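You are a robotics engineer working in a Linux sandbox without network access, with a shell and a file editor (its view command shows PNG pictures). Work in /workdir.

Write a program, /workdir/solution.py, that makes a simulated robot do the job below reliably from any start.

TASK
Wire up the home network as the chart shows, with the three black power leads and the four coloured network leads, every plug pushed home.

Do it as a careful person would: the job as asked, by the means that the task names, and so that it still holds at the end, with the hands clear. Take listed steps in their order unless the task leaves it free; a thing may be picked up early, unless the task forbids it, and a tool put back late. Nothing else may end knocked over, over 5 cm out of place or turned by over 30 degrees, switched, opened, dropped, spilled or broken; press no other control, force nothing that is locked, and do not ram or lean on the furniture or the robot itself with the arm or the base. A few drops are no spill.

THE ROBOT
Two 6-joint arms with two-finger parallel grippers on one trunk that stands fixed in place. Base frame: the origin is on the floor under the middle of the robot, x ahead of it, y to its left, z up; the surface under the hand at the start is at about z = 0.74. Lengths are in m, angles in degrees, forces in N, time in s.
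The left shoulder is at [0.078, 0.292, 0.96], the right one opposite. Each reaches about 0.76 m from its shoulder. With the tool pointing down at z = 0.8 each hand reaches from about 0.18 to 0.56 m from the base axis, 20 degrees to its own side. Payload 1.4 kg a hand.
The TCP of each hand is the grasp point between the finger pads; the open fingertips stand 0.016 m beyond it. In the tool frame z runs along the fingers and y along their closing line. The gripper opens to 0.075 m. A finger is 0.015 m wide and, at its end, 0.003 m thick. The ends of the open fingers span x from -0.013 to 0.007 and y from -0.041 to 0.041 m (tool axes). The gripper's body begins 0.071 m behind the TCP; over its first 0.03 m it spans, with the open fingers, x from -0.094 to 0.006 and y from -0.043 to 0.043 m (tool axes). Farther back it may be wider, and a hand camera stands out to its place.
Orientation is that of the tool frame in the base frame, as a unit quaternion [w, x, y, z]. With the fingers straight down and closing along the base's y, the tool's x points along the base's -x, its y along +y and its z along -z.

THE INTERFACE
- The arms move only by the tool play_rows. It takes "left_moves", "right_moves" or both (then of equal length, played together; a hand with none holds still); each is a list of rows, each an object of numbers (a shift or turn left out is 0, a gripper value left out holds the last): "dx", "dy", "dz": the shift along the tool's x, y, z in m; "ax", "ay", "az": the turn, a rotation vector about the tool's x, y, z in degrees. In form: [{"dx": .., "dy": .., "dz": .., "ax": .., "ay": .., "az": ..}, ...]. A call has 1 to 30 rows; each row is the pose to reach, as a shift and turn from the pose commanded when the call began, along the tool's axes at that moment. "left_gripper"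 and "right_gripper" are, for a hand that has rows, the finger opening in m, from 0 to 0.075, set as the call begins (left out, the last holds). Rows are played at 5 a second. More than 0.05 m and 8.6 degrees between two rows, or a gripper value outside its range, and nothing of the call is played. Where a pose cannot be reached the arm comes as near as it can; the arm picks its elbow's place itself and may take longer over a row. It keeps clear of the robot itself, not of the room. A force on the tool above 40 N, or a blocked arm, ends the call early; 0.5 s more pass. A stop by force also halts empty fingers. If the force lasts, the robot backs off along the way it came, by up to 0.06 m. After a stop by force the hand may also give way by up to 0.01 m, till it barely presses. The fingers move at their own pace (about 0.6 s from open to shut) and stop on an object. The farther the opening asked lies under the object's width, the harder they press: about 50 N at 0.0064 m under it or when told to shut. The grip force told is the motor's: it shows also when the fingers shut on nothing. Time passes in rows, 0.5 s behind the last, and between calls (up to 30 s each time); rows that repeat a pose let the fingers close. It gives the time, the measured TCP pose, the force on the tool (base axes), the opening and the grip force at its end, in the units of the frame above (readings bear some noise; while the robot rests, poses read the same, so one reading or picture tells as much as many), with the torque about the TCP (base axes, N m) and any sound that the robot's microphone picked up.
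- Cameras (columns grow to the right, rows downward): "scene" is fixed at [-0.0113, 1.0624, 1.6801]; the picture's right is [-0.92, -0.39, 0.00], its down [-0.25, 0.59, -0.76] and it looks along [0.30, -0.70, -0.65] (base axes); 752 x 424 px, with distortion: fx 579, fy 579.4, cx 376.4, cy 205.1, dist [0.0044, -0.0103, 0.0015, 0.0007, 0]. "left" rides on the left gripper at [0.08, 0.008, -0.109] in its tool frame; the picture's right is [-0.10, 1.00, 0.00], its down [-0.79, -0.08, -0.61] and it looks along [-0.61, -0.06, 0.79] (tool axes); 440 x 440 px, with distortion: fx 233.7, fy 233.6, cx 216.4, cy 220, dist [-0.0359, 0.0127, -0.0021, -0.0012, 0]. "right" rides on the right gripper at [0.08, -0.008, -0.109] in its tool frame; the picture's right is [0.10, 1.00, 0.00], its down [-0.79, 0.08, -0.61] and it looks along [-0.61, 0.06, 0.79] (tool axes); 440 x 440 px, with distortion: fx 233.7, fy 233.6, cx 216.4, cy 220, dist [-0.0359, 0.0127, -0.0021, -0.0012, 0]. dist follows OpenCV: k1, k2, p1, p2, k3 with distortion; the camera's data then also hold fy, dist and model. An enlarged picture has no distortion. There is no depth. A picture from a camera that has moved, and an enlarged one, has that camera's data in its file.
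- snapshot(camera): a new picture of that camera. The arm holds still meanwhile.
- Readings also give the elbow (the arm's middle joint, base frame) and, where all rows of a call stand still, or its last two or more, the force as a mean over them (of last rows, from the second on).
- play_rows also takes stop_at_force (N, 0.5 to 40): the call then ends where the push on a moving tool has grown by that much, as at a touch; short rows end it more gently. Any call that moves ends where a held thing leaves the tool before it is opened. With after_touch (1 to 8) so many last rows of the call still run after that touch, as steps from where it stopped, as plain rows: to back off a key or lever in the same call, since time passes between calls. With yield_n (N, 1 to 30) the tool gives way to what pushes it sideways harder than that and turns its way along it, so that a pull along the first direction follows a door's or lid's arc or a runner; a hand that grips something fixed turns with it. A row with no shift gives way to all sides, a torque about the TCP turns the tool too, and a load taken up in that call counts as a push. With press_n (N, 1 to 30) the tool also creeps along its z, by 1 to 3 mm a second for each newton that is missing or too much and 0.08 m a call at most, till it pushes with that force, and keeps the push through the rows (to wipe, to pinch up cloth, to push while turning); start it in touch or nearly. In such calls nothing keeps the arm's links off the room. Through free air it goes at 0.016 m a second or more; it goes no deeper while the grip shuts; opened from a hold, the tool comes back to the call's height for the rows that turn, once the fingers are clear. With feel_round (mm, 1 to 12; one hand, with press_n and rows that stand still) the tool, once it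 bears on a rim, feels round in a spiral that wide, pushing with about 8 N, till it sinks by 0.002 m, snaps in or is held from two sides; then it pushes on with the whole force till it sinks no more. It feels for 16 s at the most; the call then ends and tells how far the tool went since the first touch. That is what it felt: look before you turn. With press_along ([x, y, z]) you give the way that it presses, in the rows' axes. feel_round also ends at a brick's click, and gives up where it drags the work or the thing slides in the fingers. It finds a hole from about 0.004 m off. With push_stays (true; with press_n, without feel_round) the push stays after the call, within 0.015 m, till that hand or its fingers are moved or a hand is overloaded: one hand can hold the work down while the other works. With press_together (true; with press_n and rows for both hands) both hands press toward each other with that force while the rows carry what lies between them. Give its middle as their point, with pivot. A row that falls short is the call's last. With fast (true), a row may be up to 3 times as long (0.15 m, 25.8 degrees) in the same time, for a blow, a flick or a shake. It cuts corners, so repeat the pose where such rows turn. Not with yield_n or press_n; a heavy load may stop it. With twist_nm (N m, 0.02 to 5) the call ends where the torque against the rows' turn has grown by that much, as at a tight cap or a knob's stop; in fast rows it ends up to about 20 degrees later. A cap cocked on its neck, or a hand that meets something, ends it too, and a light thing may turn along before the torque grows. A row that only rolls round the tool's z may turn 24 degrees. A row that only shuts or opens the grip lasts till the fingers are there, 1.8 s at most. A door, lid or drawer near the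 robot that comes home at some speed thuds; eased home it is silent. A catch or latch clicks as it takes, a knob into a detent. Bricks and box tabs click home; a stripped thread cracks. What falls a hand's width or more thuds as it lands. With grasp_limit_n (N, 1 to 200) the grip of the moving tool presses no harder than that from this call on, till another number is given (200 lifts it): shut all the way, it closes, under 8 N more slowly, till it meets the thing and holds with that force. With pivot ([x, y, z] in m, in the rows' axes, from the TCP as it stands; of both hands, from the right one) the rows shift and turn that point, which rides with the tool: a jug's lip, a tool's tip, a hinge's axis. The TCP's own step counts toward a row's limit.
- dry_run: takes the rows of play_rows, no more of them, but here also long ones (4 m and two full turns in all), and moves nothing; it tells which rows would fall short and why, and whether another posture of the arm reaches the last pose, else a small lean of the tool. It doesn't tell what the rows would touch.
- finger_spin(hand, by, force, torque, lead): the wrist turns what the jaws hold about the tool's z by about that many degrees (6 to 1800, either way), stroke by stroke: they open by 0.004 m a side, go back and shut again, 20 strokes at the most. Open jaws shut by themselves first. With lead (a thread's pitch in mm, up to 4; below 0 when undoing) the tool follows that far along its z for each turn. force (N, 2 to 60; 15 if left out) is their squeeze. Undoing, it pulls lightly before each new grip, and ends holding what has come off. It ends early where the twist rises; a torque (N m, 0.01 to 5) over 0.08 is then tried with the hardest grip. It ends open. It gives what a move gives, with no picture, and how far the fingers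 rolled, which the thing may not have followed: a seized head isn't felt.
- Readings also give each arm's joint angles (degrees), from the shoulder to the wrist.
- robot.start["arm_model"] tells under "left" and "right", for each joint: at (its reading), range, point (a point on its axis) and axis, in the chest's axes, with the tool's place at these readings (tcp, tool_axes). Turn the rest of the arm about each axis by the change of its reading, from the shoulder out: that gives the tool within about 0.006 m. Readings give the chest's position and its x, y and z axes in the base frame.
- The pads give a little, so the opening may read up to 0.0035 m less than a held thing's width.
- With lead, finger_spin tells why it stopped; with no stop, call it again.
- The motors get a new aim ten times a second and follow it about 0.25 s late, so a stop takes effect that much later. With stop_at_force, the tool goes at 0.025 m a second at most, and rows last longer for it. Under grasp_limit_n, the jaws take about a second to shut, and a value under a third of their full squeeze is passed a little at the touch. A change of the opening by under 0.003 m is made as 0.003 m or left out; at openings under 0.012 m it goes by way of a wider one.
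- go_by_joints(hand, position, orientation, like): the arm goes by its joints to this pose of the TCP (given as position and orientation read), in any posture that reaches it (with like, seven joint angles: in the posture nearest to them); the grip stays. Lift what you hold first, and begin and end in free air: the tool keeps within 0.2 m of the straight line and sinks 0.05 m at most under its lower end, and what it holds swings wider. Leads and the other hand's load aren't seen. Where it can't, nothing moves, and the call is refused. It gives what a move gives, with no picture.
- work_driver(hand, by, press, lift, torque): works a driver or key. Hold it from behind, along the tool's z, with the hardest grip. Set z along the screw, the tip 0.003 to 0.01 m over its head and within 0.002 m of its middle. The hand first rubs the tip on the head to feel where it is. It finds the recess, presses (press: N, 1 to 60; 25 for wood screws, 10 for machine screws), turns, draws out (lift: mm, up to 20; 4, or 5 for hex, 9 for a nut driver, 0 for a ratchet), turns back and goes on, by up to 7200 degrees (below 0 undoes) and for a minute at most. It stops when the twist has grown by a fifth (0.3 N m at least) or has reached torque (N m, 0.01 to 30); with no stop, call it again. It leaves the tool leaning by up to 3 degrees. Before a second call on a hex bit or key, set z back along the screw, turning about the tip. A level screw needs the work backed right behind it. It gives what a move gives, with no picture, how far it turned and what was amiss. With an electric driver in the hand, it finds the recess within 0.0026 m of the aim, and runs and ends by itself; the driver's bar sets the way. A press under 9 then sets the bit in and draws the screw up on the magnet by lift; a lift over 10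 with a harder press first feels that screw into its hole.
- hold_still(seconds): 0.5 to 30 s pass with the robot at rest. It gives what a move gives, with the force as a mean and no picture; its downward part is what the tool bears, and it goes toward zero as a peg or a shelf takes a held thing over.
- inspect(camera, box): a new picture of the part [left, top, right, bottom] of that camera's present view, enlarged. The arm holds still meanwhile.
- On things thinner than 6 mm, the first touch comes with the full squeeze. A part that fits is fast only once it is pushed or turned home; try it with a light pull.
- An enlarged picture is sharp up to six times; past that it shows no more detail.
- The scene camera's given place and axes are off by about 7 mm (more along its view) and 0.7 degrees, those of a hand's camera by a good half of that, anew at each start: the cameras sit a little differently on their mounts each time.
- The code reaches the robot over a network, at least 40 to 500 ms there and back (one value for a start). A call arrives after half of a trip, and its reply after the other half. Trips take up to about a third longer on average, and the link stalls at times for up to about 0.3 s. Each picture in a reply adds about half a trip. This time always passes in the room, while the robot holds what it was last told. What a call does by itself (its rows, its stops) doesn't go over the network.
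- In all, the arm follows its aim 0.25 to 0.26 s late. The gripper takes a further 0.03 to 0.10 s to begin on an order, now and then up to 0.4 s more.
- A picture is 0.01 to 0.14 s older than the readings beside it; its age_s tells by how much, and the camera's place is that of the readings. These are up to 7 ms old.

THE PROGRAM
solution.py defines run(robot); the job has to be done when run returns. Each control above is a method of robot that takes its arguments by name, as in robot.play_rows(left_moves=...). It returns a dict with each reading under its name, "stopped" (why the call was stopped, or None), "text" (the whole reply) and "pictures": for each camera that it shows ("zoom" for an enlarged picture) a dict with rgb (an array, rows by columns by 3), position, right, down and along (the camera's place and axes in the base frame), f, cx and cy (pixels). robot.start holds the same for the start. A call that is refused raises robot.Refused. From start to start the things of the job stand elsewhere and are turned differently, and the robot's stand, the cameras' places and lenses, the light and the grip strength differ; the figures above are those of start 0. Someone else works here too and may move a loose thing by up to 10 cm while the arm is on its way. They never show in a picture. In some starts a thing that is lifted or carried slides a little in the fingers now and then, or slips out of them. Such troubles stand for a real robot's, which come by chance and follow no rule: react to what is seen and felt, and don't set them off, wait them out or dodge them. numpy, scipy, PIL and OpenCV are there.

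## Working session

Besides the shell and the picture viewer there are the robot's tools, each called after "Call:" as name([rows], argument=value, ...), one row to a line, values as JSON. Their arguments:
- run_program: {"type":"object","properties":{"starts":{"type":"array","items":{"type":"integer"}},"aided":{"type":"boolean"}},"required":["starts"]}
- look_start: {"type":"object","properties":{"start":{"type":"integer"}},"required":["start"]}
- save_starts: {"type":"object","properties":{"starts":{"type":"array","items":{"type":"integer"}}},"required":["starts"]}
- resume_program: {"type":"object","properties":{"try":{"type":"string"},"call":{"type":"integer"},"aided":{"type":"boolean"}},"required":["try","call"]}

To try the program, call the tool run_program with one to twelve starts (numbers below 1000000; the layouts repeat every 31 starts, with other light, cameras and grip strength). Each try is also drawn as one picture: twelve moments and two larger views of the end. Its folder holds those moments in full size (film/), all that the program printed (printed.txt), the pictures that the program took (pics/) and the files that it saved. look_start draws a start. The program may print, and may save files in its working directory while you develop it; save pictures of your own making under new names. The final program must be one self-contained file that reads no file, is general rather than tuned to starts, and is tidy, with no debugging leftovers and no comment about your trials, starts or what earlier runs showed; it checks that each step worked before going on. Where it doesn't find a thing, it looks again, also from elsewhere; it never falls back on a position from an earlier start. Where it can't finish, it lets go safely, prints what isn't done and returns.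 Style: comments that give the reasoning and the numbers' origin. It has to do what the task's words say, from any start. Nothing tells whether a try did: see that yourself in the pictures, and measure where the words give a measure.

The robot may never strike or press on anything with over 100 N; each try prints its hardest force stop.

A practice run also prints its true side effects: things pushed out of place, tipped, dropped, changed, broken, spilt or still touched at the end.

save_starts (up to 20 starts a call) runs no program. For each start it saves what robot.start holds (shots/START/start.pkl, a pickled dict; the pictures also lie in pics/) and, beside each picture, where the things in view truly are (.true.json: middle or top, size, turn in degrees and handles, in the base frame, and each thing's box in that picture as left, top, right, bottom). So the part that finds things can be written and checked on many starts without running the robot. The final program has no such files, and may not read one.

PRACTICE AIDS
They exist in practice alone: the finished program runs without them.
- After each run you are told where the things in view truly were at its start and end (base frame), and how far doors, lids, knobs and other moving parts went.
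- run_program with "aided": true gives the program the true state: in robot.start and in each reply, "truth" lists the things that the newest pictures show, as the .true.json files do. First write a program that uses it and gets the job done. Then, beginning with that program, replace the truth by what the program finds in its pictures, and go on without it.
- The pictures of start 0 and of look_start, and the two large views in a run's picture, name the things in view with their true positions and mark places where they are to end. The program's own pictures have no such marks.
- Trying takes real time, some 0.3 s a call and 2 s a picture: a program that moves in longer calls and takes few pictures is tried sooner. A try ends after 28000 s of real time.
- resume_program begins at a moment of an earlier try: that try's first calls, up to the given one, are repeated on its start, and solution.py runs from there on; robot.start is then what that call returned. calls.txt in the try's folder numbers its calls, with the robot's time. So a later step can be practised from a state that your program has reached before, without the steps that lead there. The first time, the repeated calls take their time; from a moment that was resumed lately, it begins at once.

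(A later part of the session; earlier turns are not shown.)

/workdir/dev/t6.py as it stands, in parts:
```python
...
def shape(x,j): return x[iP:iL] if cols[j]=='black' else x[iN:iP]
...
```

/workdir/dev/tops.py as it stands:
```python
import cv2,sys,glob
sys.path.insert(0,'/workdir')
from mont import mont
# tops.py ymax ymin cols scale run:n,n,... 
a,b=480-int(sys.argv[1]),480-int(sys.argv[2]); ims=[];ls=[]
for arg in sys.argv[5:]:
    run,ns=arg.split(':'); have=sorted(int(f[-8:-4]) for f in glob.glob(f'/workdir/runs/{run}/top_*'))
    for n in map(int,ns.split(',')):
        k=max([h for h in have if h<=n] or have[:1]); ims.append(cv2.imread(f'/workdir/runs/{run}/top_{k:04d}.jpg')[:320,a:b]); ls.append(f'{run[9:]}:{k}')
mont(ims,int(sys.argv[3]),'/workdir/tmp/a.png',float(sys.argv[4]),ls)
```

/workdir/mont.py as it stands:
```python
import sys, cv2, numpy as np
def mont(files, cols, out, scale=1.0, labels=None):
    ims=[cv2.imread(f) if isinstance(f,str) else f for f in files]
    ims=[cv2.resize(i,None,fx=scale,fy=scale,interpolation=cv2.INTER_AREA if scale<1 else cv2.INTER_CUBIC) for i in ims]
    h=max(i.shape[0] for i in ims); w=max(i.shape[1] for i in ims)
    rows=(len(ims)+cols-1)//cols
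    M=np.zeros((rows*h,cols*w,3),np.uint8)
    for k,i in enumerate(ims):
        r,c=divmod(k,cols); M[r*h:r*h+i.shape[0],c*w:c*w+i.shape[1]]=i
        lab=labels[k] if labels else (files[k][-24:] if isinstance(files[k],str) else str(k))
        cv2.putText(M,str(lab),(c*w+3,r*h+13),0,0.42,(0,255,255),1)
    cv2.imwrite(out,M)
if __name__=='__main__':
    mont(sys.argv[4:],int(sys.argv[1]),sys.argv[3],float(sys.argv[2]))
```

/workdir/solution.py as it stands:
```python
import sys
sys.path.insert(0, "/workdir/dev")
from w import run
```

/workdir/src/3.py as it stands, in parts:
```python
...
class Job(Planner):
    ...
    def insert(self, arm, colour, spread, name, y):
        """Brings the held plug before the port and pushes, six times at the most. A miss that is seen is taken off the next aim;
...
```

Call:
run_program(starts=[87,88,89,91,71,80,81,82,85,99,63,77])

```text
start 87: the program ran to its end; ended at 1728 s after 1143 calls; force stops 0; side effects: none; picture: runs/039_start87/film.png
truly, at the start (base frame, m): network lead middle [0.298, 0.336, 0.743]; network plug middle [0.406, 0.345, 0.746], turned -100.0 degrees; network plug middle [0.396, 0.292, 0.746], turned -100.0 degrees; power lead middle [0.259, 0.167, 0.743]; power plug middle [0.352, 0.22, 0.746], turned -75.0 degrees; power plug middle [0.366, 0.168, 0.746], turned -75.0 degrees; power lead middle [0.308, -0.001, 0.743]; power plug middle [0.4, 0.052, 0.746], turned -73.0 degrees; power plug middle [0.415, 0.0, 0.746], turned -73.0 degrees; network lead middle [0.273, -0.074, 0.745]; network plug middle [0.35, 0.005, 0.746], turned -59.0 degrees; network plug middle [0.381, -0.056, 0.746], turned -64.0 degrees; power lead middle [0.252, -0.102, 0.744]; power plug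 middle [0.358, -0.119, 0.746], turned -113.0 degrees; power plug middle [0.336, -0.167, 0.746], turned -113.0 degrees; network lead middle [0.303, -0.19, 0.743]
truly, at the end (base frame, m): network lead middle [0.348, 0.22, 0.771]; network plug middle [0.446, 0.292, 0.785], turned -90.0 degrees; network plug middle [0.446, 0.151, 0.785], turned -91.0 degrees; power lead middle [0.366, 0.133, 0.773]; power plug middle [0.445, 0.252, 0.785], turned -90.0 degrees; power plug middle [0.445, 0.014, 0.785], turned -91.0 degrees; power lead middle [0.36, 0.083, 0.77]; power plug middle [0.445, 0.191, 0.785], turned -90.0 degrees; power plug middle [0.445, -0.024, 0.785], turned -90.0 degrees; network lead middle [0.363, -0.044, 0.771]; network plug middle [0.446, 0.069, 0.785], turned -89.0 degrees; network plug middle [0.446, -0.157, 0.785], turned -91.0 degrees; power lead middle [0.345, -0.085, 0.763]; power plug middle [0.445, -0.062, 0.785], turned -90.0 degrees; power plug middle [0.445, -0.119, 0.785], turned -90.0 degrees; network lead middle [0.349, -0.266, 0.766]
Looking afresh: the blue plug has slid in the fingers
Looking afresh: the fingers didn't shut on the plug's sides
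All seven leads are plugged in as the chart shows.
END 14 TROUBLE 2 CLEAR 9 laid 10 failed 1

start 88: the program ran to its end; ended at 1937 s after 1163 calls; force stops 0; side effects: none; picture: runs/039_start88/film.png
truly, at the start (base frame, m): network lead middle [0.25, 0.21, 0.743]; network plug middle [0.353, 0.242, 0.746], turned -88.0 degrees; network plug middle [0.356, 0.188, 0.746], turned -88.0 degrees; power lead middle [0.344, 0.246, 0.746]; power plug middle [0.446, 0.254, 0.746], turned -117.0 degrees; power plug middle [0.421, 0.206, 0.746], turned -117.0 degrees; power lead middle [0.315, 0.117, 0.743]; power plug middle [0.41, 0.166, 0.746], turned -77.0 degrees; power plug middle [0.422, 0.113, 0.746], turned -77.0 degrees; network lead middle [0.328, 0.008, 0.743]; network plug middle [0.433, 0.034, 0.746], turned -90.0 degrees; network plug middle [0.433, -0.02, 0.746], turned -90.0 degrees; power lead middle [0.308, -0.081, 0.743]; power plug middle [0.411, -0.05, 0.746], turned -88.0 degrees; power plug middle [0.413, -0.104, 0.746], turned -88.0 degrees; network lead middle [0.315, -0.158, 0.743]
truly, at the end (base frame, m): network lead middle [0.398, 0.272, 0.773]; network plug middle [0.497, 0.342, 0.785], turned -90.0 degrees; power lead middle [0.424, 0.173, 0.775]; power plug middle [0.495, 0.064, 0.785], turned -91.0 degrees; power lead middle [0.411, 0.133, 0.769]; power plug middle [0.495, 0.026, 0.785], turned -90.0 degrees; network lead middle [0.412, 0.005, 0.772]; network plug middle [0.496, 0.118, 0.785], turned -89.0 degrees; network plug middle [0.496, -0.107, 0.785], turned -91.0 degrees; power lead middle [0.395, -0.039, 0.764]; power plug middle [0.495, -0.012, 0.785], turned -90.0 degrees; power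 plug middle [0.495, -0.069, 0.785], turned -89.0 degrees; network lead middle [0.399, -0.213, 0.766]; network plug middle [0.496, -0.145, 0.785], turned -90.0 degrees; network plug middle [0.496, -0.284, 0.785], turned -90.0 degrees; network lead middle [0.394, -0.211, 0.769]
Looking afresh: a black plug isn't where it was seen
Looking afresh: stopped in row 7 (left hand): the held thing left the tool
All seven leads are plugged in as the chart shows.
END 14 TROUBLE 2 CLEAR 9 laid 11

start 89: the program ran to its end; ended at 1374 s after 1005 calls; force stops 0; side effects: none; picture: runs/039_start89/film.png
truly, at the start (base frame, m): network lead middle [0.264, 0.296, 0.746]; network plug middle [0.336, 0.375, 0.746], turned -57.0 degrees; network plug middle [0.363, 0.337, 0.746], turned -53.0 degrees; power lead middle [0.268, 0.262, 0.743]; power plug middle [0.373, 0.262, 0.746], turned -104.0 degrees; power plug middle [0.366, 0.222, 0.746], turned -98.0 degrees; power lead middle [0.309, 0.105, 0.743]; power plug middle [0.408, 0.144, 0.746], turned -83.0 degrees; power plug middle [0.415, 0.09, 0.746], turned -83.0 degrees; network lead middle [0.258, -0.006, 0.743]; network plug middle [0.347, 0.054, 0.746], turned -70.0 degrees; network plug middle [0.365, 0.003, 0.746], turned -70.0 degrees; power lead middle [0.299, -0.095, 0.743]; power plug middle [0.395, -0.048, 0.746], turned -78.0 degrees; power plug middle [0.406, -0.101, 0.746], turned -78.0 degrees; network lead middle [0.246, -0.142, 0.745]
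truly, at the end (base frame, m): network lead middle [0.349, 0.27, 0.771]; network plug middle [0.447, 0.342, 0.785], turned -90.0 degrees; network plug middle [0.446, 0.201, 0.785], turned -90.0 degrees; power lead middle [0.366, 0.183, 0.774]; power plug middle [0.445, 0.302, 0.785], turned -90.0 degrees; power plug middle [0.445, 0.064, 0.785], turned -91.0 degrees; power lead middle [0.36, 0.133, 0.77]; power plug middle [0.445, 0.241, 0.785], turned -90.0 degrees; power plug middle [0.445, 0.026, 0.785], turned -91.0 degrees; network lead middle [0.362, 0.006, 0.772]; network plug middle [0.446, 0.118, 0.785], turned -89.0 degrees; network plug middle [0.446, -0.107, 0.785], turned -92.0 degrees; power lead middle [0.345, -0.039, 0.764]; power plug middle [0.445, -0.012, 0.785], turned -90.0 degrees; power plug middle [0.445, -0.069, 0.785], turned -90.0 degrees; network lead middle [0.348, -0.215, 0.767]
All seven leads are plugged in as the chart shows.
END 14 CLEAR 10 laid 10

start 91: the program ran to its end; ended at 1546 s after 1013 calls; force stops 0; side effects: none; picture: runs/039_start91/film.png
truly, at the start (base frame, m): network lead middle [0.321, 0.196, 0.744]; network plug middle [0.411, 0.252, 0.746], turned -74.0 degrees; network plug middle [0.43, 0.201, 0.746], turned -74.0 degrees; power lead middle [0.396, 0.197, 0.743]; power plug middle [0.502, 0.207, 0.746], turned -99.0 degrees; power plug middle [0.494, 0.153, 0.746], turned -99.0 degrees; power lead middle [0.398, 0.111, 0.743]; power plug middle [0.504, 0.098, 0.746], turned -112.0 degrees; power plug middle [0.484, 0.048, 0.746], turned -112.0 degrees; network lead middle [0.384, 0.023, 0.743]; network plug middle [0.484, -0.018, 0.746], turned -127.0 degrees; network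 plug middle [0.452, -0.062, 0.746], turned -127.0 degrees; power lead middle [0.321, -0.152, 0.743]; power plug middle [0.39, -0.071, 0.746], turned -55.0 degrees; power plug middle [0.421, -0.116, 0.746], turned -55.0 degrees; network lead middle [0.35, -0.237, 0.743]
truly, at the end (base frame, m): network lead middle [0.448, 0.22, 0.772]; network plug middle [0.547, 0.292, 0.785], turned -90.0 degrees; network plug middle [0.546, 0.151, 0.785], turned -90.0 degrees; power lead middle [0.465, 0.132, 0.774]; power plug middle [0.545, 0.252, 0.785], turned -90.0 degrees; power plug middle [0.545, 0.014, 0.785], turned -90.0 degrees; power lead middle [0.46, 0.083, 0.771]; power plug middle [0.545, 0.191, 0.785], turned -90.0 degrees; power plug middle [0.545, -0.024, 0.785], turned -90.0 degrees; network lead middle [0.463, -0.045, 0.772]; network plug middle [0.547, 0.069, 0.785], turned -90.0 degrees; network plug middle [0.546, -0.157, 0.785], turned -90.0 degrees; power lead middle [0.444, -0.094, 0.764]; power plug middle [0.544, -0.062, 0.785], turned -89.0 degrees; power plug middle [0.544, -0.119, 0.785], turned -89.0 degrees; network lead middle [0.448, -0.264, 0.767]
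All seven leads are plugged in as the chart shows.
END 14 CLEAR 10 laid 10

start 71: the program ran to its end; ended at 1737 s after 1192 calls; force stops 0; side effects: none; picture: runs/039_start71/film.png
truly, at the start (base frame, m): network lead middle [0.361, 0.282, 0.743]; network plug middle [0.452, 0.336, 0.746], turned -72.0 degrees; network plug middle [0.468, 0.289, 0.746], turned -73.0 degrees; power lead middle [0.404, 0.19, 0.743]; power plug middle [0.509, 0.207, 0.746], turned -91.0 degrees; power plug middle [0.505, 0.153, 0.746], turned -98.0 degrees; power lead middle [0.41, 0.05, 0.743]; power plug middle [0.501, 0.107, 0.746], turned -71.0 degrees; power plug middle [0.517, 0.055, 0.746], turned -74.0 degrees; network lead middle [0.354, -0.031, 0.744]; network plug middle [0.458, -0.033, 0.746], turned 96.0 degrees; network plug middle [0.441, -0.075, 0.748], turned 55.0 degrees; power lead middle [0.403, -0.176, 0.743]; power plug middle [0.5, -0.132, 0.746], turned -80.0 degrees; power plug middle [0.509, -0.186, 0.746], turned -80.0 degrees; network lead middle [0.298, -0.215, 0.747]
truly, at the end (base frame, m): network lead middle [0.449, 0.22, 0.77]; network plug middle [0.547, 0.151, 0.785], turned -90.0 degrees; power lead middle [0.466, 0.132, 0.772]; power plug middle [0.545, 0.014, 0.785], turned -90.0 degrees; power lead middle [0.46, 0.083, 0.769]; power plug middle [0.545, 0.191, 0.785], turned -90.0 degrees; power plug middle [0.545, -0.024, 0.785], turned -90.0 degrees; network lead middle [0.465, -0.051, 0.774]; network plug middle [0.547, 0.068, 0.785], turned -90.0 degrees; network plug middle [0.546, -0.157, 0.785], turned -91.0 degrees; power lead middle [0.445, -0.089, 0.764]; power plug middle [0.545, -0.062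, 0.785], turned -90.0 degrees; power plug middle [0.545, -0.119, 0.785], turned -90.0 degrees; network lead middle [0.468, -0.239, 0.761]; network plug middle [0.546, -0.195, 0.785], turned -91.0 degrees; network plug middle [0.546, -0.334, 0.785], turned -90.0 degrees
Looking afresh: a yellow plug isn't where it was seen
Looking afresh: stopped in row 5 (right hand): the held thing left the tool
All seven leads are plugged in as the chart shows.
END 14 TROUBLE 2 FLIP 6 CLEAR 10 laid 13

start 80: the program ran to its end; ended at 2150 s after 1139 calls; force stops 0; side effects: none; picture: runs/039_start80/film.png
truly, at the start (base frame, m): network lead middle [0.321, 0.236, 0.743]; network plug middle [0.422, 0.273, 0.746], turned -85.0 degrees; network plug middle [0.428, 0.219, 0.746], turned -85.0 degrees; power lead middle [0.319, 0.142, 0.743]; power plug middle [0.425, 0.158, 0.746], turned -96.0 degrees; power plug middle [0.419, 0.105, 0.746], turned -96.0 degrees; power lead middle [0.354, 0.016, 0.743]; power plug middle [0.458, 0.044, 0.746], turned -90.0 degrees; power plug middle [0.458, -0.011, 0.746], turned -90.0 degrees; network lead middle [0.295, 0.001, 0.745]; network plug middle [0.399, 0.033, 0.746], turned -87.0 degrees; network plug middle [0.4, -0.021, 0.746], turned -87.0 degrees; power lead middle [0.266, -0.127, 0.743]; power plug middle [0.353, -0.066, 0.746], turned -70.0 degrees; power plug middle [0.372, -0.117, 0.746], turned -70.0 degrees; network lead middle [0.273, -0.302, 0.743]
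truly, at the end (base frame, m): network lead middle [0.399, 0.17, 0.771]; network plug middle [0.497, 0.242, 0.785], turned -90.0 degrees; network plug middle [0.496, 0.101, 0.785], turned -90.0 degrees; power lead middle [0.415, 0.082, 0.774]; power plug middle [0.495, 0.202, 0.785], turned -89.0 degrees; power plug middle [0.495, -0.036, 0.785], turned -91.0 degrees; power lead middle [0.429, 0.02, 0.761]; power plug middle [0.495, 0.141, 0.785], turned -90.0 degrees; power plug middle [0.495, -0.074, 0.785], turned -90.0 degrees; network lead middle [0.412, -0.095, 0.772]; network plug middle [0.496, 0.018, 0.785], turned -88.0 degrees; network plug middle [0.496, -0.207, 0.785], turned -90.0 degrees; power lead middle [0.395, -0.143, 0.764]; power plug middle [0.494, -0.112, 0.785], turned -90.0 degrees; power plug middle [0.495, -0.169, 0.785], turned -90.0 degrees; network lead middle [0.398, -0.313, 0.769]
Looking afresh: the fingers didn't shut on the cable
All seven leads are plugged in as the chart shows.
END 14 TROUBLE 1 FLIP 4 CLEAR 9 laid 12

start 81: the program ran to its end; ended at 1339 s after 937 calls; force stops 0; side effects: none; picture: runs/039_start81/film.png
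truly, at the start (base frame, m): network lead middle [0.383, 0.409, 0.743]; network plug middle [0.49, 0.401, 0.746], turned -109.0 degrees; network plug middle [0.473, 0.35, 0.746], turned -109.0 degrees; power lead middle [0.394, 0.212, 0.743]; power plug middle [0.48, 0.275, 0.746], turned -68.0 degrees; power plug middle [0.5, 0.225, 0.746], turned -68.0 degrees; power lead middle [0.4, 0.137, 0.743]; power plug middle [0.497, 0.181, 0.746], turned -78.0 degrees; power plug middle [0.507, 0.127, 0.746], turned -84.0 degrees; network lead middle [0.383, 0.027, 0.743]; network plug middle [0.479, 0.075, 0.746], turned -78.0 degrees; network plug middle [0.491, 0.022, 0.746], turned -80.0 degrees; power lead middle [0.339, -0.078, 0.743]; power plug middle [0.426, -0.017, 0.746], turned -70.0 degrees; power plug middle [0.445, -0.068, 0.746], turned -70.0 degrees; network lead middle [0.378, -0.218, 0.743]
truly, at the end (base frame, m): network lead middle [0.448, 0.27, 0.77]; network plug middle [0.546, 0.342, 0.785], turned -90.0 degrees; network plug middle [0.547, 0.201, 0.785], turned -90.0 degrees; power lead middle [0.466, 0.182, 0.773]; power plug middle [0.545, 0.302, 0.785], turned -90.0 degrees; power plug middle [0.545, 0.064, 0.785], turned -90.0 degrees; power lead middle [0.46, 0.133, 0.77]; power plug middle [0.545, 0.241, 0.785], turned -90.0 degrees; power plug middle [0.545, 0.026, 0.785], turned -90.0 degrees; network lead middle [0.462, 0.006, 0.772]; network plug middle [0.547, 0.119, 0.785], turned -90.0 degrees; network plug middle [0.546, -0.107, 0.785], turned -91.0 degrees; power lead middle [0.445, -0.039, 0.764]; power plug middle [0.545, -0.012, 0.785], turned -89.0 degrees; power plug middle [0.545, -0.069, 0.785], turned -90.0 degrees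; network lead middle [0.45, -0.206, 0.768]
All seven leads are plugged in as the chart shows.
END 14 CLEAR 8 laid 8

start 82: the program ran to its end; ended at 1457 s after 1014 calls; force stops 0; side effects: none; picture: runs/039_start82/film.png
truly, at the start (base frame, m): network lead middle [0.335, 0.274, 0.745]; network plug middle [0.413, 0.349, 0.746], turned -60.0 degrees; network plug middle [0.439, 0.3, 0.746], turned -61.0 degrees; power lead middle [0.406, 0.25, 0.743]; power plug middle [0.512, 0.26, 0.746], turned -99.0 degrees; power plug middle [0.503, 0.207, 0.746], turned -99.0 degrees; power lead middle [0.409, 0.111, 0.743]; power plug middle [0.51, 0.147, 0.746], turned -85.0 degrees; power plug middle [0.515, 0.093, 0.746], turned -85.0 degrees; network lead middle [0.381, 0.009, 0.743]; network plug middle [0.481, 0.047, 0.746], turned -83.0 degrees; network plug middle [0.488, -0.006, 0.746], turned -83.0 degrees; power lead middle [0.368, -0.092, 0.743]; power plug middle [0.458, -0.046, 0.746], turned -82.0 degrees; power plug middle [0.481, -0.1, 0.746], turned -83.0 degrees; network lead middle [0.347, -0.121, 0.745]
truly, at the end (base frame, m): network lead middle [0.449, 0.27, 0.771]; network plug middle [0.547, 0.342, 0.785], turned -90.0 degrees; network plug middle [0.547, 0.201, 0.785], turned -90.0 degrees; power lead middle [0.466, 0.182, 0.774]; power plug middle [0.545, 0.302, 0.785], turned -90.0 degrees; power plug middle [0.545, 0.064, 0.785], turned -90.0 degrees; power lead middle [0.46, 0.133, 0.771]; power plug middle [0.545, 0.241, 0.785], turned -89.0 degrees; power plug middle [0.545, 0.026, 0.785], turned -90.0 degrees; network lead middle [0.462, 0.006, 0.772]; network plug middle [0.546, 0.118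, 0.785], turned -89.0 degrees; network plug middle [0.546, -0.107, 0.785], turned -92.0 degrees; power lead middle [0.445, -0.038, 0.763]; power plug middle [0.545, -0.012, 0.785], turned -90.0 degrees; power plug middle [0.545, -0.069, 0.785], turned -89.0 degrees; network lead middle [0.449, -0.213, 0.766]
All seven leads are plugged in as the chart shows.
END 14 CLEAR 10 laid 10

start 85: the program ran to its end; ended at 1306 s after 970 calls; force stops 0; side effects: none; picture: runs/039_start85/film.png
truly, at the start (base frame, m): network lead middle [0.376, 0.397, 0.743]; network plug middle [0.481, 0.423, 0.746], turned -91.0 degrees; network plug middle [0.48, 0.369, 0.746], turned -91.0 degrees; power lead middle [0.349, 0.255, 0.744]; power plug middle [0.449, 0.294, 0.746], turned -83.0 degrees; power plug middle [0.455, 0.24, 0.746], turned -83.0 degrees; power lead middle [0.409, 0.221, 0.743]; power plug middle [0.509, 0.261, 0.746], turned -83.0 degrees; power plug middle [0.515, 0.207, 0.746], turned -83.0 degrees; network lead middle [0.399, 0.094, 0.743]; network plug middle [0.504, 0.119, 0.746], turned -91.0 degrees; network plug middle [0.503, 0.065, 0.746], turned -91.0 degrees; power lead middle [0.385, -0.044, 0.743]; power plug middle [0.489, -0.017, 0.746], turned -90.0 degrees; power plug middle [0.489, -0.071, 0.746], turned -90.0 degrees; network lead middle [0.362, -0.18, 0.743]
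truly, at the end (base frame, m): network lead middle [0.449, 0.32, 0.77]; network plug middle [0.546, 0.392, 0.785], turned -89.0 degrees; network plug middle [0.546, 0.251, 0.785], turned -90.0 degrees; power lead middle [0.466, 0.233, 0.772]; power plug middle [0.545, 0.352, 0.785], turned -90.0 degrees; power plug middle [0.545, 0.114, 0.785], turned -90.0 degrees; power lead middle [0.46, 0.183, 0.769]; power plug middle [0.545, 0.291, 0.785], turned -90.0 degrees; power plug middle [0.545, 0.076, 0.785], turned -90.0 degrees; network lead middle [0.462, 0.056, 0.771]; network plug middle [0.546, 0.169, 0.785], turned -90.0 degrees; network plug middle [0.546, -0.057, 0.785], turned -92.0 degrees; power lead middle [0.445, 0.012, 0.764]; power plug middle [0.544, 0.038, 0.785], turned -90.0 degrees; power plug middle [0.545, -0.019, 0.785], turned -90.0 degrees; network lead middle [0.448, -0.163, 0.768]
All seven leads are plugged in as the chart shows.
END 14 CLEAR 7 laid 8

start 99: the program ran to its end; ended at 1593 s after 943 calls; force stops 0; side effects: none; picture: runs/039_start99/film.png
truly, at the start (base frame, m): network lead middle [0.405, 0.259, 0.763]; network plug middle [0.488, 0.324, 0.75], turned -142.0 degrees; network plug middle [0.506, 0.275, 0.748], turned 12.0 degrees; power lead middle [0.402, 0.289, 0.746]; power plug middle [0.491, 0.228, 0.747], turned -138.0 degrees; power plug middle [0.447, 0.194, 0.746], turned -138.0 degrees; power lead middle [0.383, 0.04, 0.743]; power plug middle [0.453, 0.119, 0.746], turned -55.0 degrees; power plug middle [0.485, 0.075, 0.746], turned -55.0 degrees; network lead middle [0.398, -0.008, 0.754]; network plug middle [0.503, 0.016, 0.746], turned -106.0 degrees; network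 plug middle [0.488, -0.035, 0.746], turned -106.0 degrees; power lead middle [0.306, -0.045, 0.743]; power plug middle [0.408, -0.014, 0.746], turned -85.0 degrees; power plug middle [0.411, -0.068, 0.746], turned -89.0 degrees; network lead middle [0.397, -0.266, 0.743]
truly, at the end (base frame, m): network lead middle [0.448, 0.216, 0.779]; network plug middle [0.546, 0.151, 0.785], turned -90.0 degrees; power lead middle [0.466, 0.133, 0.775]; power plug middle [0.545, 0.014, 0.785], turned 57.0 degrees; power lead middle [0.461, 0.083, 0.771]; power plug middle [0.545, 0.191, 0.785], turned -90.0 degrees; power plug middle [0.545, -0.024, 0.785], turned -90.0 degrees; network lead middle [0.467, -0.049, 0.779]; network plug middle [0.546, 0.069, 0.785], turned -89.0 degrees; network plug middle [0.546, -0.157, 0.785], turned -91.0 degrees; power lead middle [0.445, -0.094, 0.763]; power plug middle [0.545, -0.062, 0.785], turned -90.0 degrees; power plug middle [0.545, -0.119, 0.785], turned -90.0 degrees; network lead middle [0.449, -0.263, 0.766]; network plug middle [0.546, -0.195, 0.785], turned -90.0 degrees; network plug middle [0.546, -0.334, 0.785], turned -90.0 degrees
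All seven leads are plugged in as the chart shows.
END 14 FLIP 4 CLEAR 5 laid 7

start 63: the program ran to its end; ended at 1672 s after 1044 calls; force stops 0; side effects: none; picture: runs/039_start63/film.png
truly, at the start (base frame, m): network lead middle [0.321, 0.352, 0.743]; network plug middle [0.395, 0.428, 0.746], turned -59.0 degrees; network plug middle [0.425, 0.383, 0.746], turned -60.0 degrees; power lead middle [0.307, 0.27, 0.743]; power plug middle [0.413, 0.281, 0.746], turned -94.0 degrees; power plug middle [0.405, 0.229, 0.746], turned -100.0 degrees; power lead middle [0.359, 0.193, 0.743]; power plug middle [0.465, 0.203, 0.746], turned -99.0 degrees; power plug middle [0.457, 0.15, 0.746], turned -99.0 degrees; network lead middle [0.298, 0.162, 0.745]; network plug middle [0.405, 0.186, 0.746], turned -91.0 degrees; network plug middle [0.4, 0.132, 0.746], turned -92.0 degrees; power lead middle [0.333, 0.029, 0.743]; power plug middle [0.439, 0.013, 0.746], turned -113.0 degrees; power plug middle [0.418, -0.037, 0.746], turned -113.0 degrees; network lead middle [0.278, -0.192, 0.743]
truly, at the end (base frame, m): network lead middle [0.398, 0.321, 0.771]; network plug middle [0.496, 0.392, 0.785], turned -90.0 degrees; power lead middle [0.416, 0.232, 0.773]; power plug middle [0.495, 0.352, 0.785], turned -90.0 degrees; power plug middle [0.495, 0.114, 0.785], turned -90.0 degrees; power lead middle [0.422, 0.172, 0.761]; power plug middle [0.495, 0.291, 0.785], turned -90.0 degrees; power plug middle [0.495, 0.076, 0.785], turned -90.0 degrees; network lead middle [0.413, 0.056, 0.772]; network plug middle [0.497, -0.057, 0.785], turned -90.0 degrees; power lead middle [0.395, 0.012, 0.763]; power plug middle [0.495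, 0.038, 0.785], turned -90.0 degrees; power plug middle [0.495, -0.019, 0.785], turned -89.0 degrees; network lead middle [0.398, -0.164, 0.768]; network plug middle [0.496, -0.095, 0.785], turned -89.0 degrees; network plug middle [0.496, -0.234, 0.785], turned -90.0 degrees
Looking afresh: a black plug isn't where it was seen
All seven leads are plugged in as the chart shows.
END 14 TROUBLE 1 CLEAR 8 laid 8

start 77: the program ran to its end; ended at 1566 s after 963 calls; force stops 0; side effects: none; picture: runs/039_start77/film.png
truly, at the start (base frame, m): network lead middle [0.299, 0.419, 0.743]; network plug middle [0.405, 0.435, 0.746], turned -96.0 degrees; network plug middle [0.399, 0.381, 0.746], turned -96.0 degrees; power lead middle [0.358, 0.334, 0.743]; power plug middle [0.462, 0.309, 0.746], turned -118.0 degrees; power plug middle [0.437, 0.261, 0.746], turned -118.0 degrees; power lead middle [0.349, 0.221, 0.743]; power plug middle [0.456, 0.223, 0.746], turned -103.0 degrees; power plug middle [0.444, 0.171, 0.746], turned -103.0 degrees; network lead middle [0.327, 0.135, 0.743]; network plug middle [0.431, 0.108, 0.746], turned -119.0 degrees; network plug middle [0.405, 0.061, 0.746], turned -119.0 degrees; power lead middle [0.289, -0.007, 0.743]; power plug middle [0.396, 0.008, 0.746], turned -92.0 degrees; power plug middle [0.388, -0.043, 0.746], turned -95.0 degrees; network lead middle [0.302, -0.076, 0.744]
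truly, at the end (base frame, m): network lead middle [0.398, 0.32, 0.77]; network plug middle [0.495, 0.392, 0.785], turned -90.0 degrees; network plug middle [0.496, 0.251, 0.785], turned -90.0 degrees; power lead middle [0.416, 0.233, 0.773]; power plug middle [0.495, 0.352, 0.785], turned -90.0 degrees; power plug middle [0.495, 0.114, 0.785], turned -90.0 degrees; power lead middle [0.41, 0.184, 0.769]; power plug middle [0.495, 0.291, 0.785], turned -90.0 degrees; power plug middle [0.495, 0.076, 0.785], turned -91.0 degrees; network lead middle [0.413, 0.055, 0.772]; network plug middle [0.497, 0.169, 0.785], turned -90.0 degrees; network plug middle [0.496, -0.057, 0.785], turned -91.0 degrees; power lead middle [0.395, 0.011, 0.764]; power plug middle [0.495, 0.038, 0.785], turned -90.0 degrees; power plug middle [0.495, -0.019, 0.785], turned -89.0 degrees; network lead middle [0.398, -0.163, 0.769]
All seven leads are plugged in as the chart shows.
END 14 CLEAR 8 laid 8
```

```bash
cd /workdir; ls runs/039_start87/film | head -20; for s in 87 88 71 80 63; do echo "== $s"; python dev/brief.py 039_start$s | grep -B1 -A1 -E '!|miss|FLIP|find' | cut -c1-210; done; grep -h END runs/039_*/notes.txt | tr '\n' ';'
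```

```text
00_0s.png
01_52s.png
02_102s.png
03_167s.png
04_269s.png
05_432s.png
06_602s.png
07_786s.png
08_972s.png
09_1197s.png
10_1472s.png
11_1728s.png
== 87
275 CLEAR green switch 3 0.0 (-126,-263,6|40,-0) (-119,-347,6|17,-0) right 0.0 g2.9 laid
297 blue switch 2 r 0.0 (-37,-194,6|-29,1) o(-67,-238,6|-25,0) g12.9 !317 the blue plug has slid in the fingers
347 blue switch 2 r 0.0 (-36,-173,5|-13,-0) o(-72,-236,6|-22,-0) g12.7 HOME
--
682 yellow switch 1 r 11.31 (-55,-34,6|-14,-3) shift 0.55 left -156 4 21 025 -162 38 18 g3.2 laid
708 yellow switch 1 r 0.32 (-92,-50,6|-55,-6) g0.0 !722 the fingers didn't shut on the plug's sides
751 yellow switch 1 r 0.5 (-98,-52,7|-56,-5) g12.7 tip2.2 -2.6] miss8 tip[-0.1 -0.9] HOME
816 black router 12V l 0.0 (-69,186,7|22,-0) o(-63,135,6|19,0) g11.0 HOME
== 88
111 CLEAR red modem LAN 0.14 (-147,160,7|-51,2) (-119,338,6|-17,-0) left 0.14 g3.2 laid
 (find [(1.57), (1.59), (0.78)] 3.94)
134 CLEAR black router 12V 0.0 (-89,139,6|13,0) (-89,186,6|17,-0) left 0.0 g2.2 laid
155 CLEAR black router 12V 0.01 (-75,87,6|8,-0) (-75,132,6|17,-0) left 0.01 g1.4 laid
 (find [(1.57), (1.33), (0.49)] 3.4)
 (find [(1.58), (1.6), (0.53)] 3.71)
198 CLEAR red modem LAN 0.02 (-131,319,16|-17,-2) (-118,341,6|-6,-0) left 0.02 g3.2 laid
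--
686 black router 12V l 0.0 (-87,189,7|22,-0) o(-73,131,6|16,0) g10.8 HOME
 (find [(1.57), (1.19)] 0.26)
736 black backup 12V l 0.0 (-67,126,6|-27,-0) g10.8 HOME
788 black backup 9V l 0.08 (-146,340,16|-21,-8) o(-83,252,6|-53,-10) !796 a black plug isn't where it was seen
826 black backup 9V l 1.77 (-152,343,6|-25,-21) o(-83,253,6|-51,-15) shift 0.49 left -187 364 28 002 -183 188 18 g2.2 laid
--
895 black backup 9V l 2.54 (-120,290,9|106,-0) shift 0.96 left -91 227 49 026 -217 257 18 g1.4 laid
 (find [(1.27)] 0.06)
946 black backup 9V l 0.72 (-128,260,6|39,-19) g11.2 HOME
996 red modem LAN l 0.0 (-115,395,6|23,0) o(-144,197,7|-39,-0) g12.6 !1014 stopped in row 7 (left hand): the held thing left the tool; 
1044 red modem LAN l 0.0 (-110,307,6|-4,0) o(-148,195,6|-34,-2) g13.0 HOME
== 71

91 FLIP yellow []
91 FLIP best_flip 0.11 right [-259. -18. 18.] [-240. -33. 23.] g2.9 laid !122 a yellow plug isn't where it was seen
161 FLIP yellow []
161 FLIP best_flip 0.16 right [-258. -47. 18.] [-240. -1. 23.] g3.2 laid
192 FLIP blue []
192 FLIP best_drag 2.32 right [-190. -190. 18.] [-105. -250. 21.] g2.9 laid
215 CLEAR red modem LAN 0.0 (-96,358,6|15,0) (-96,400,6|17,-0) left 0.0 g2.6 laid
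--
376 CLEAR black backup 5V 0.14 (-16,-151,6|21,-3) (-64,-132,6|17,-0) right 0.14 g1.9 laid
406 blue switch 2 r 0.0 (-105,-226,6|8,-8) o(-76,-247,6|24,-1) g13.1 !423 stopped in row 5 (right hand): the held thing left the tool;
449 CLEAR green switch 3 0.0 (-189,-344,6|-42,0) (-119,-409,6|-17,-0) right 0.0 g2.9 laid
== 80

88 FLIP green []
88 FLIP best_drag 0.29 right [-259. -286. 18.] [-163. -286. 21.] g2.7 laid
116 FLIP green []
116 FLIP best_flip 0.0 right [-230. -276. 18.] [-240. -361. 23.] g3.4 laid
141 CLEAR red modem LAN 0.0 (-75,345,6|5,-0) (-76,399,6|17,-0) left 0.0 g3.1 laid
--
200 CLEAR black modem 9V 0.0 (-78,176,6|-15,-0) (-78,249,6|-3,-0) left 0.0 g1.9 laid
218 CLEAR black router 12V 0.31 (-41,116,6|2,0) (-63,185,6|13,-0) left 0.0 g0.0 !229 the fingers didn't shut on the cable
255 CLEAR black router 12V 0.32 (-38,116,6|0,1) (-63,184,6|12,-0) left 0.25 g2.4 laid
--
778 black router 12V l 0.0 (-78,168,7|60,-0) o(-50,128,6|63,-12) g10.9 tip0.1 -0.1] HOME
 (find [(1.3), (1.52)] 0.01)
 (find [(1.34), (1.59)] 0.04)
857 black backup 12V l 0.0 (-52,131,8|67,-25) g14.6 HOME
== 63
646 black router 12V l 0.0 (-78,168,7|60,-0) o(-53,128,7|73,0) g10.9 HOME
 (find [(1.37), (1.47)] 0.03)
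 (find [(1.35), (1.55)] 0.02) !718 a black plug isn't where it was seen
 (find [(1.43), (1.57)] 0.09)
 (find [(1.37), (1.55)] 0.02)
772 black backup 12V l 0.0 (-54,128,4|64,-33) g14.9 HOME
#1044 END 14 1408 206;#1192 END 14 1543 256;#963 END 14 1300 183;#1139 END 14 1633 242;#937 END 14 1281 187;#1014 END 14 1368 205;#970 END 14 1278 184;#1143 END 14 1451 220;#1163 END 14 1523 231;#1005 END 14 1315 207;#1013 END 14 1404 208;#943 END 14 1301 185;
```

```bash
cd /workdir; rm -f tmp/a.png; cat > dev/ends.py <<'EOF'
import cv2,glob,sys
sys.path.insert(0,'/workdir'); from mont import mont
rs=sorted(glob.glob(f'/workdir/runs/{sys.argv[1]}_*')); ims=[]
for r in rs:
    f=sorted(glob.glob(r+'/film/*'))
    f=[x for x in f if 'scene' in x] or f
    ims.append(cv2.imread(f[-1]))
print(f[-3:],ims[0].shape)
h,w=ims[0].shape[:2]
mont([i[int(.3*h):int(.92*h),int(.3*w):int(.85*w)] for i in ims],3,'/workdir/tmp/a.png',440/(.55*w),[r[14:] for r in rs])
EOF
python dev/ends.py 039
```

```text
['/workdir/runs/039_start99/film/09_1135s.png', '/workdir/runs/039_start99/film/10_1332s.png', '/workdir/runs/039_start99/film/11_1593s.png'] (400, 640, 3)
```

View /workdir/tmp/a.png

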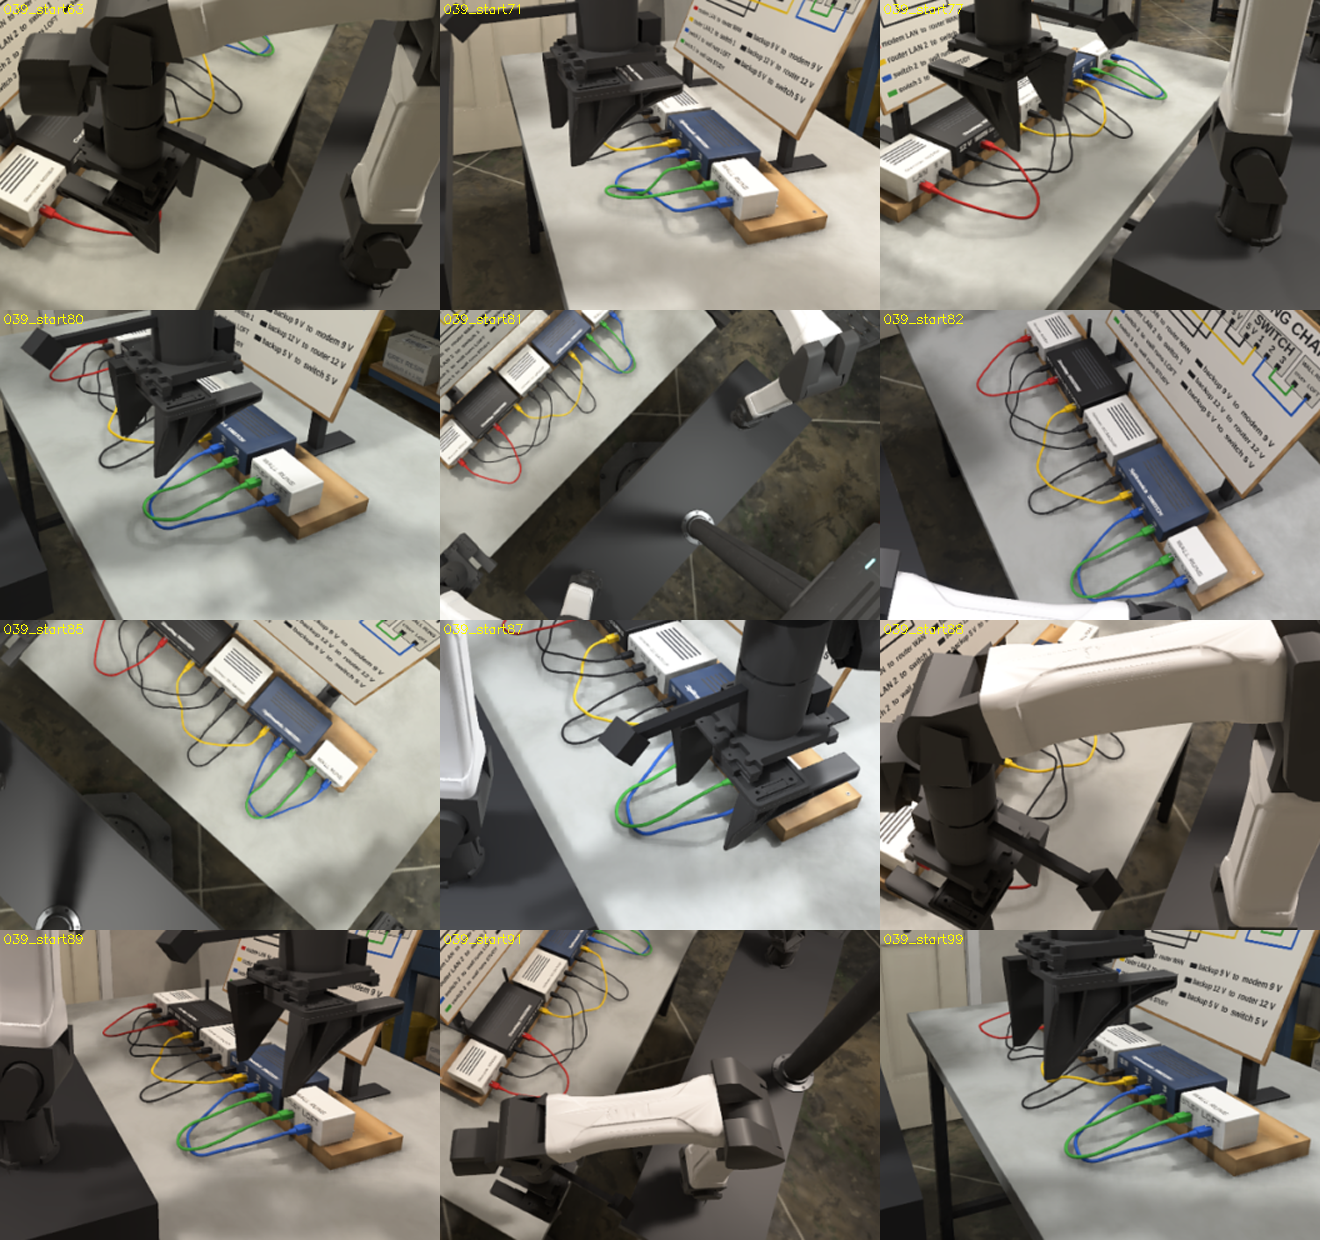

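```bash
cd /workdir; rm -f tmp/a.png; python dev/tops.py 450 -50 3 0.9 039_start63:646,690,715,772 039_start80:778,825,857 039_start88:736,788,870,895,946; python dev/brief.py 039_start88 780 950 | cut -c1-200
```

```text
788 black backup 9V l 0.08 (-146,340,16|-21,-8) o(-83,252,6|-53,-10) !796 a black plug isn't where it was seen
826 black backup 9V l 1.77 (-152,343,6|-25,-21) o(-83,253,6|-51,-15) shift 0.49 left -187 364 28 002 -183 188 18 g2.2 laid
852 black modem 9V l 0.22 (-55,263,7|-2,3) o(-89,261,11|36,9) g10.8 tip[0.3 0. ] HOME
895 black backup 9V l 2.54 (-120,290,9|106,-0) shift 0.96 left -91 227 49 026 -217 257 18 g1.4 laid
 (find [(1.27)] 0.06)
946 black backup 9V l 0.72 (-128,260,6|39,-19)
```

View /workdir/tmp/a.png

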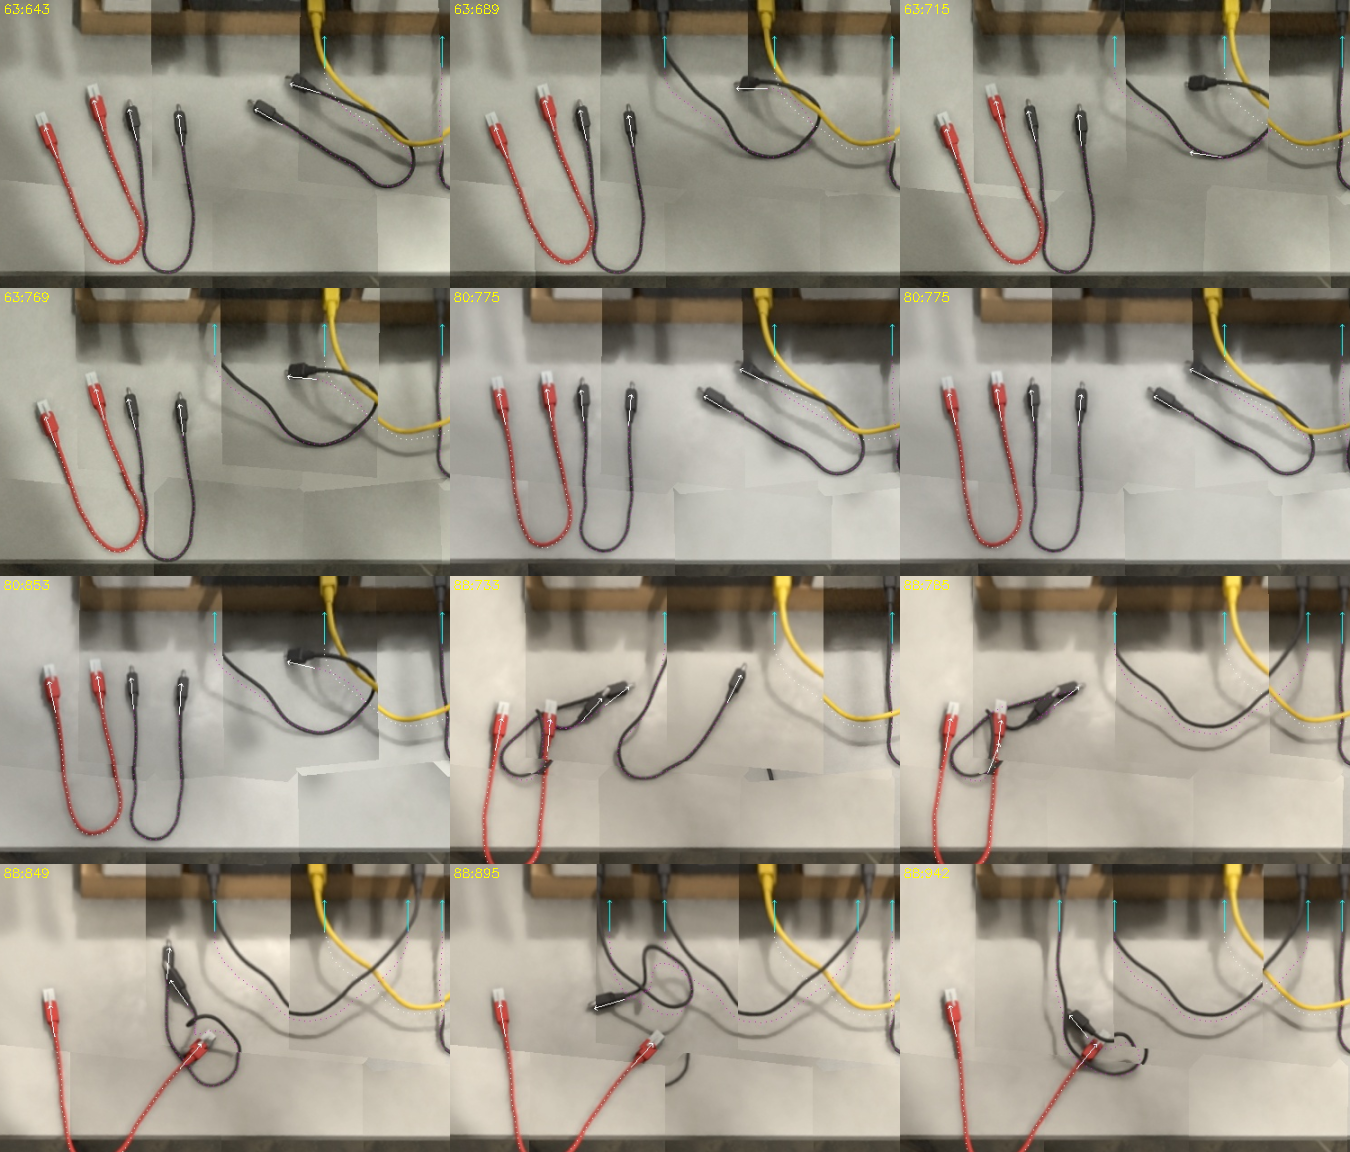

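```bash
cd /workdir; python build.py; cp final.py solution.py; cp final.py bak_final_040.py; grep -nE 'open\(|import |pickle|DEV|truth' solution.py; rm -rf runs/030_* runs/031_*
```

```text
2081 lines; too long: []
unused ['run']
14:from collections import Counter
15:from itertools import combinations, islice, product
17:import cv2
18:import numpy as np
19:from scipy.spatial.transform import Rotation
311:DEVICES = {"modem": (340, 244, WHITE), "router": (234, 68, BLACK), "backup": (58, -64, WHITE),
323:    dark = DEVICES[name.split()[0]][2] != WHITE
340:    for left, right, _ in DEVICES.values():
351:    for left, right, look in DEVICES.values():
364:        for left, right, look in DEVICES.values():
957:                          for left, right, _ in (DEVICES["router"], DEVICES["switch"]))
```

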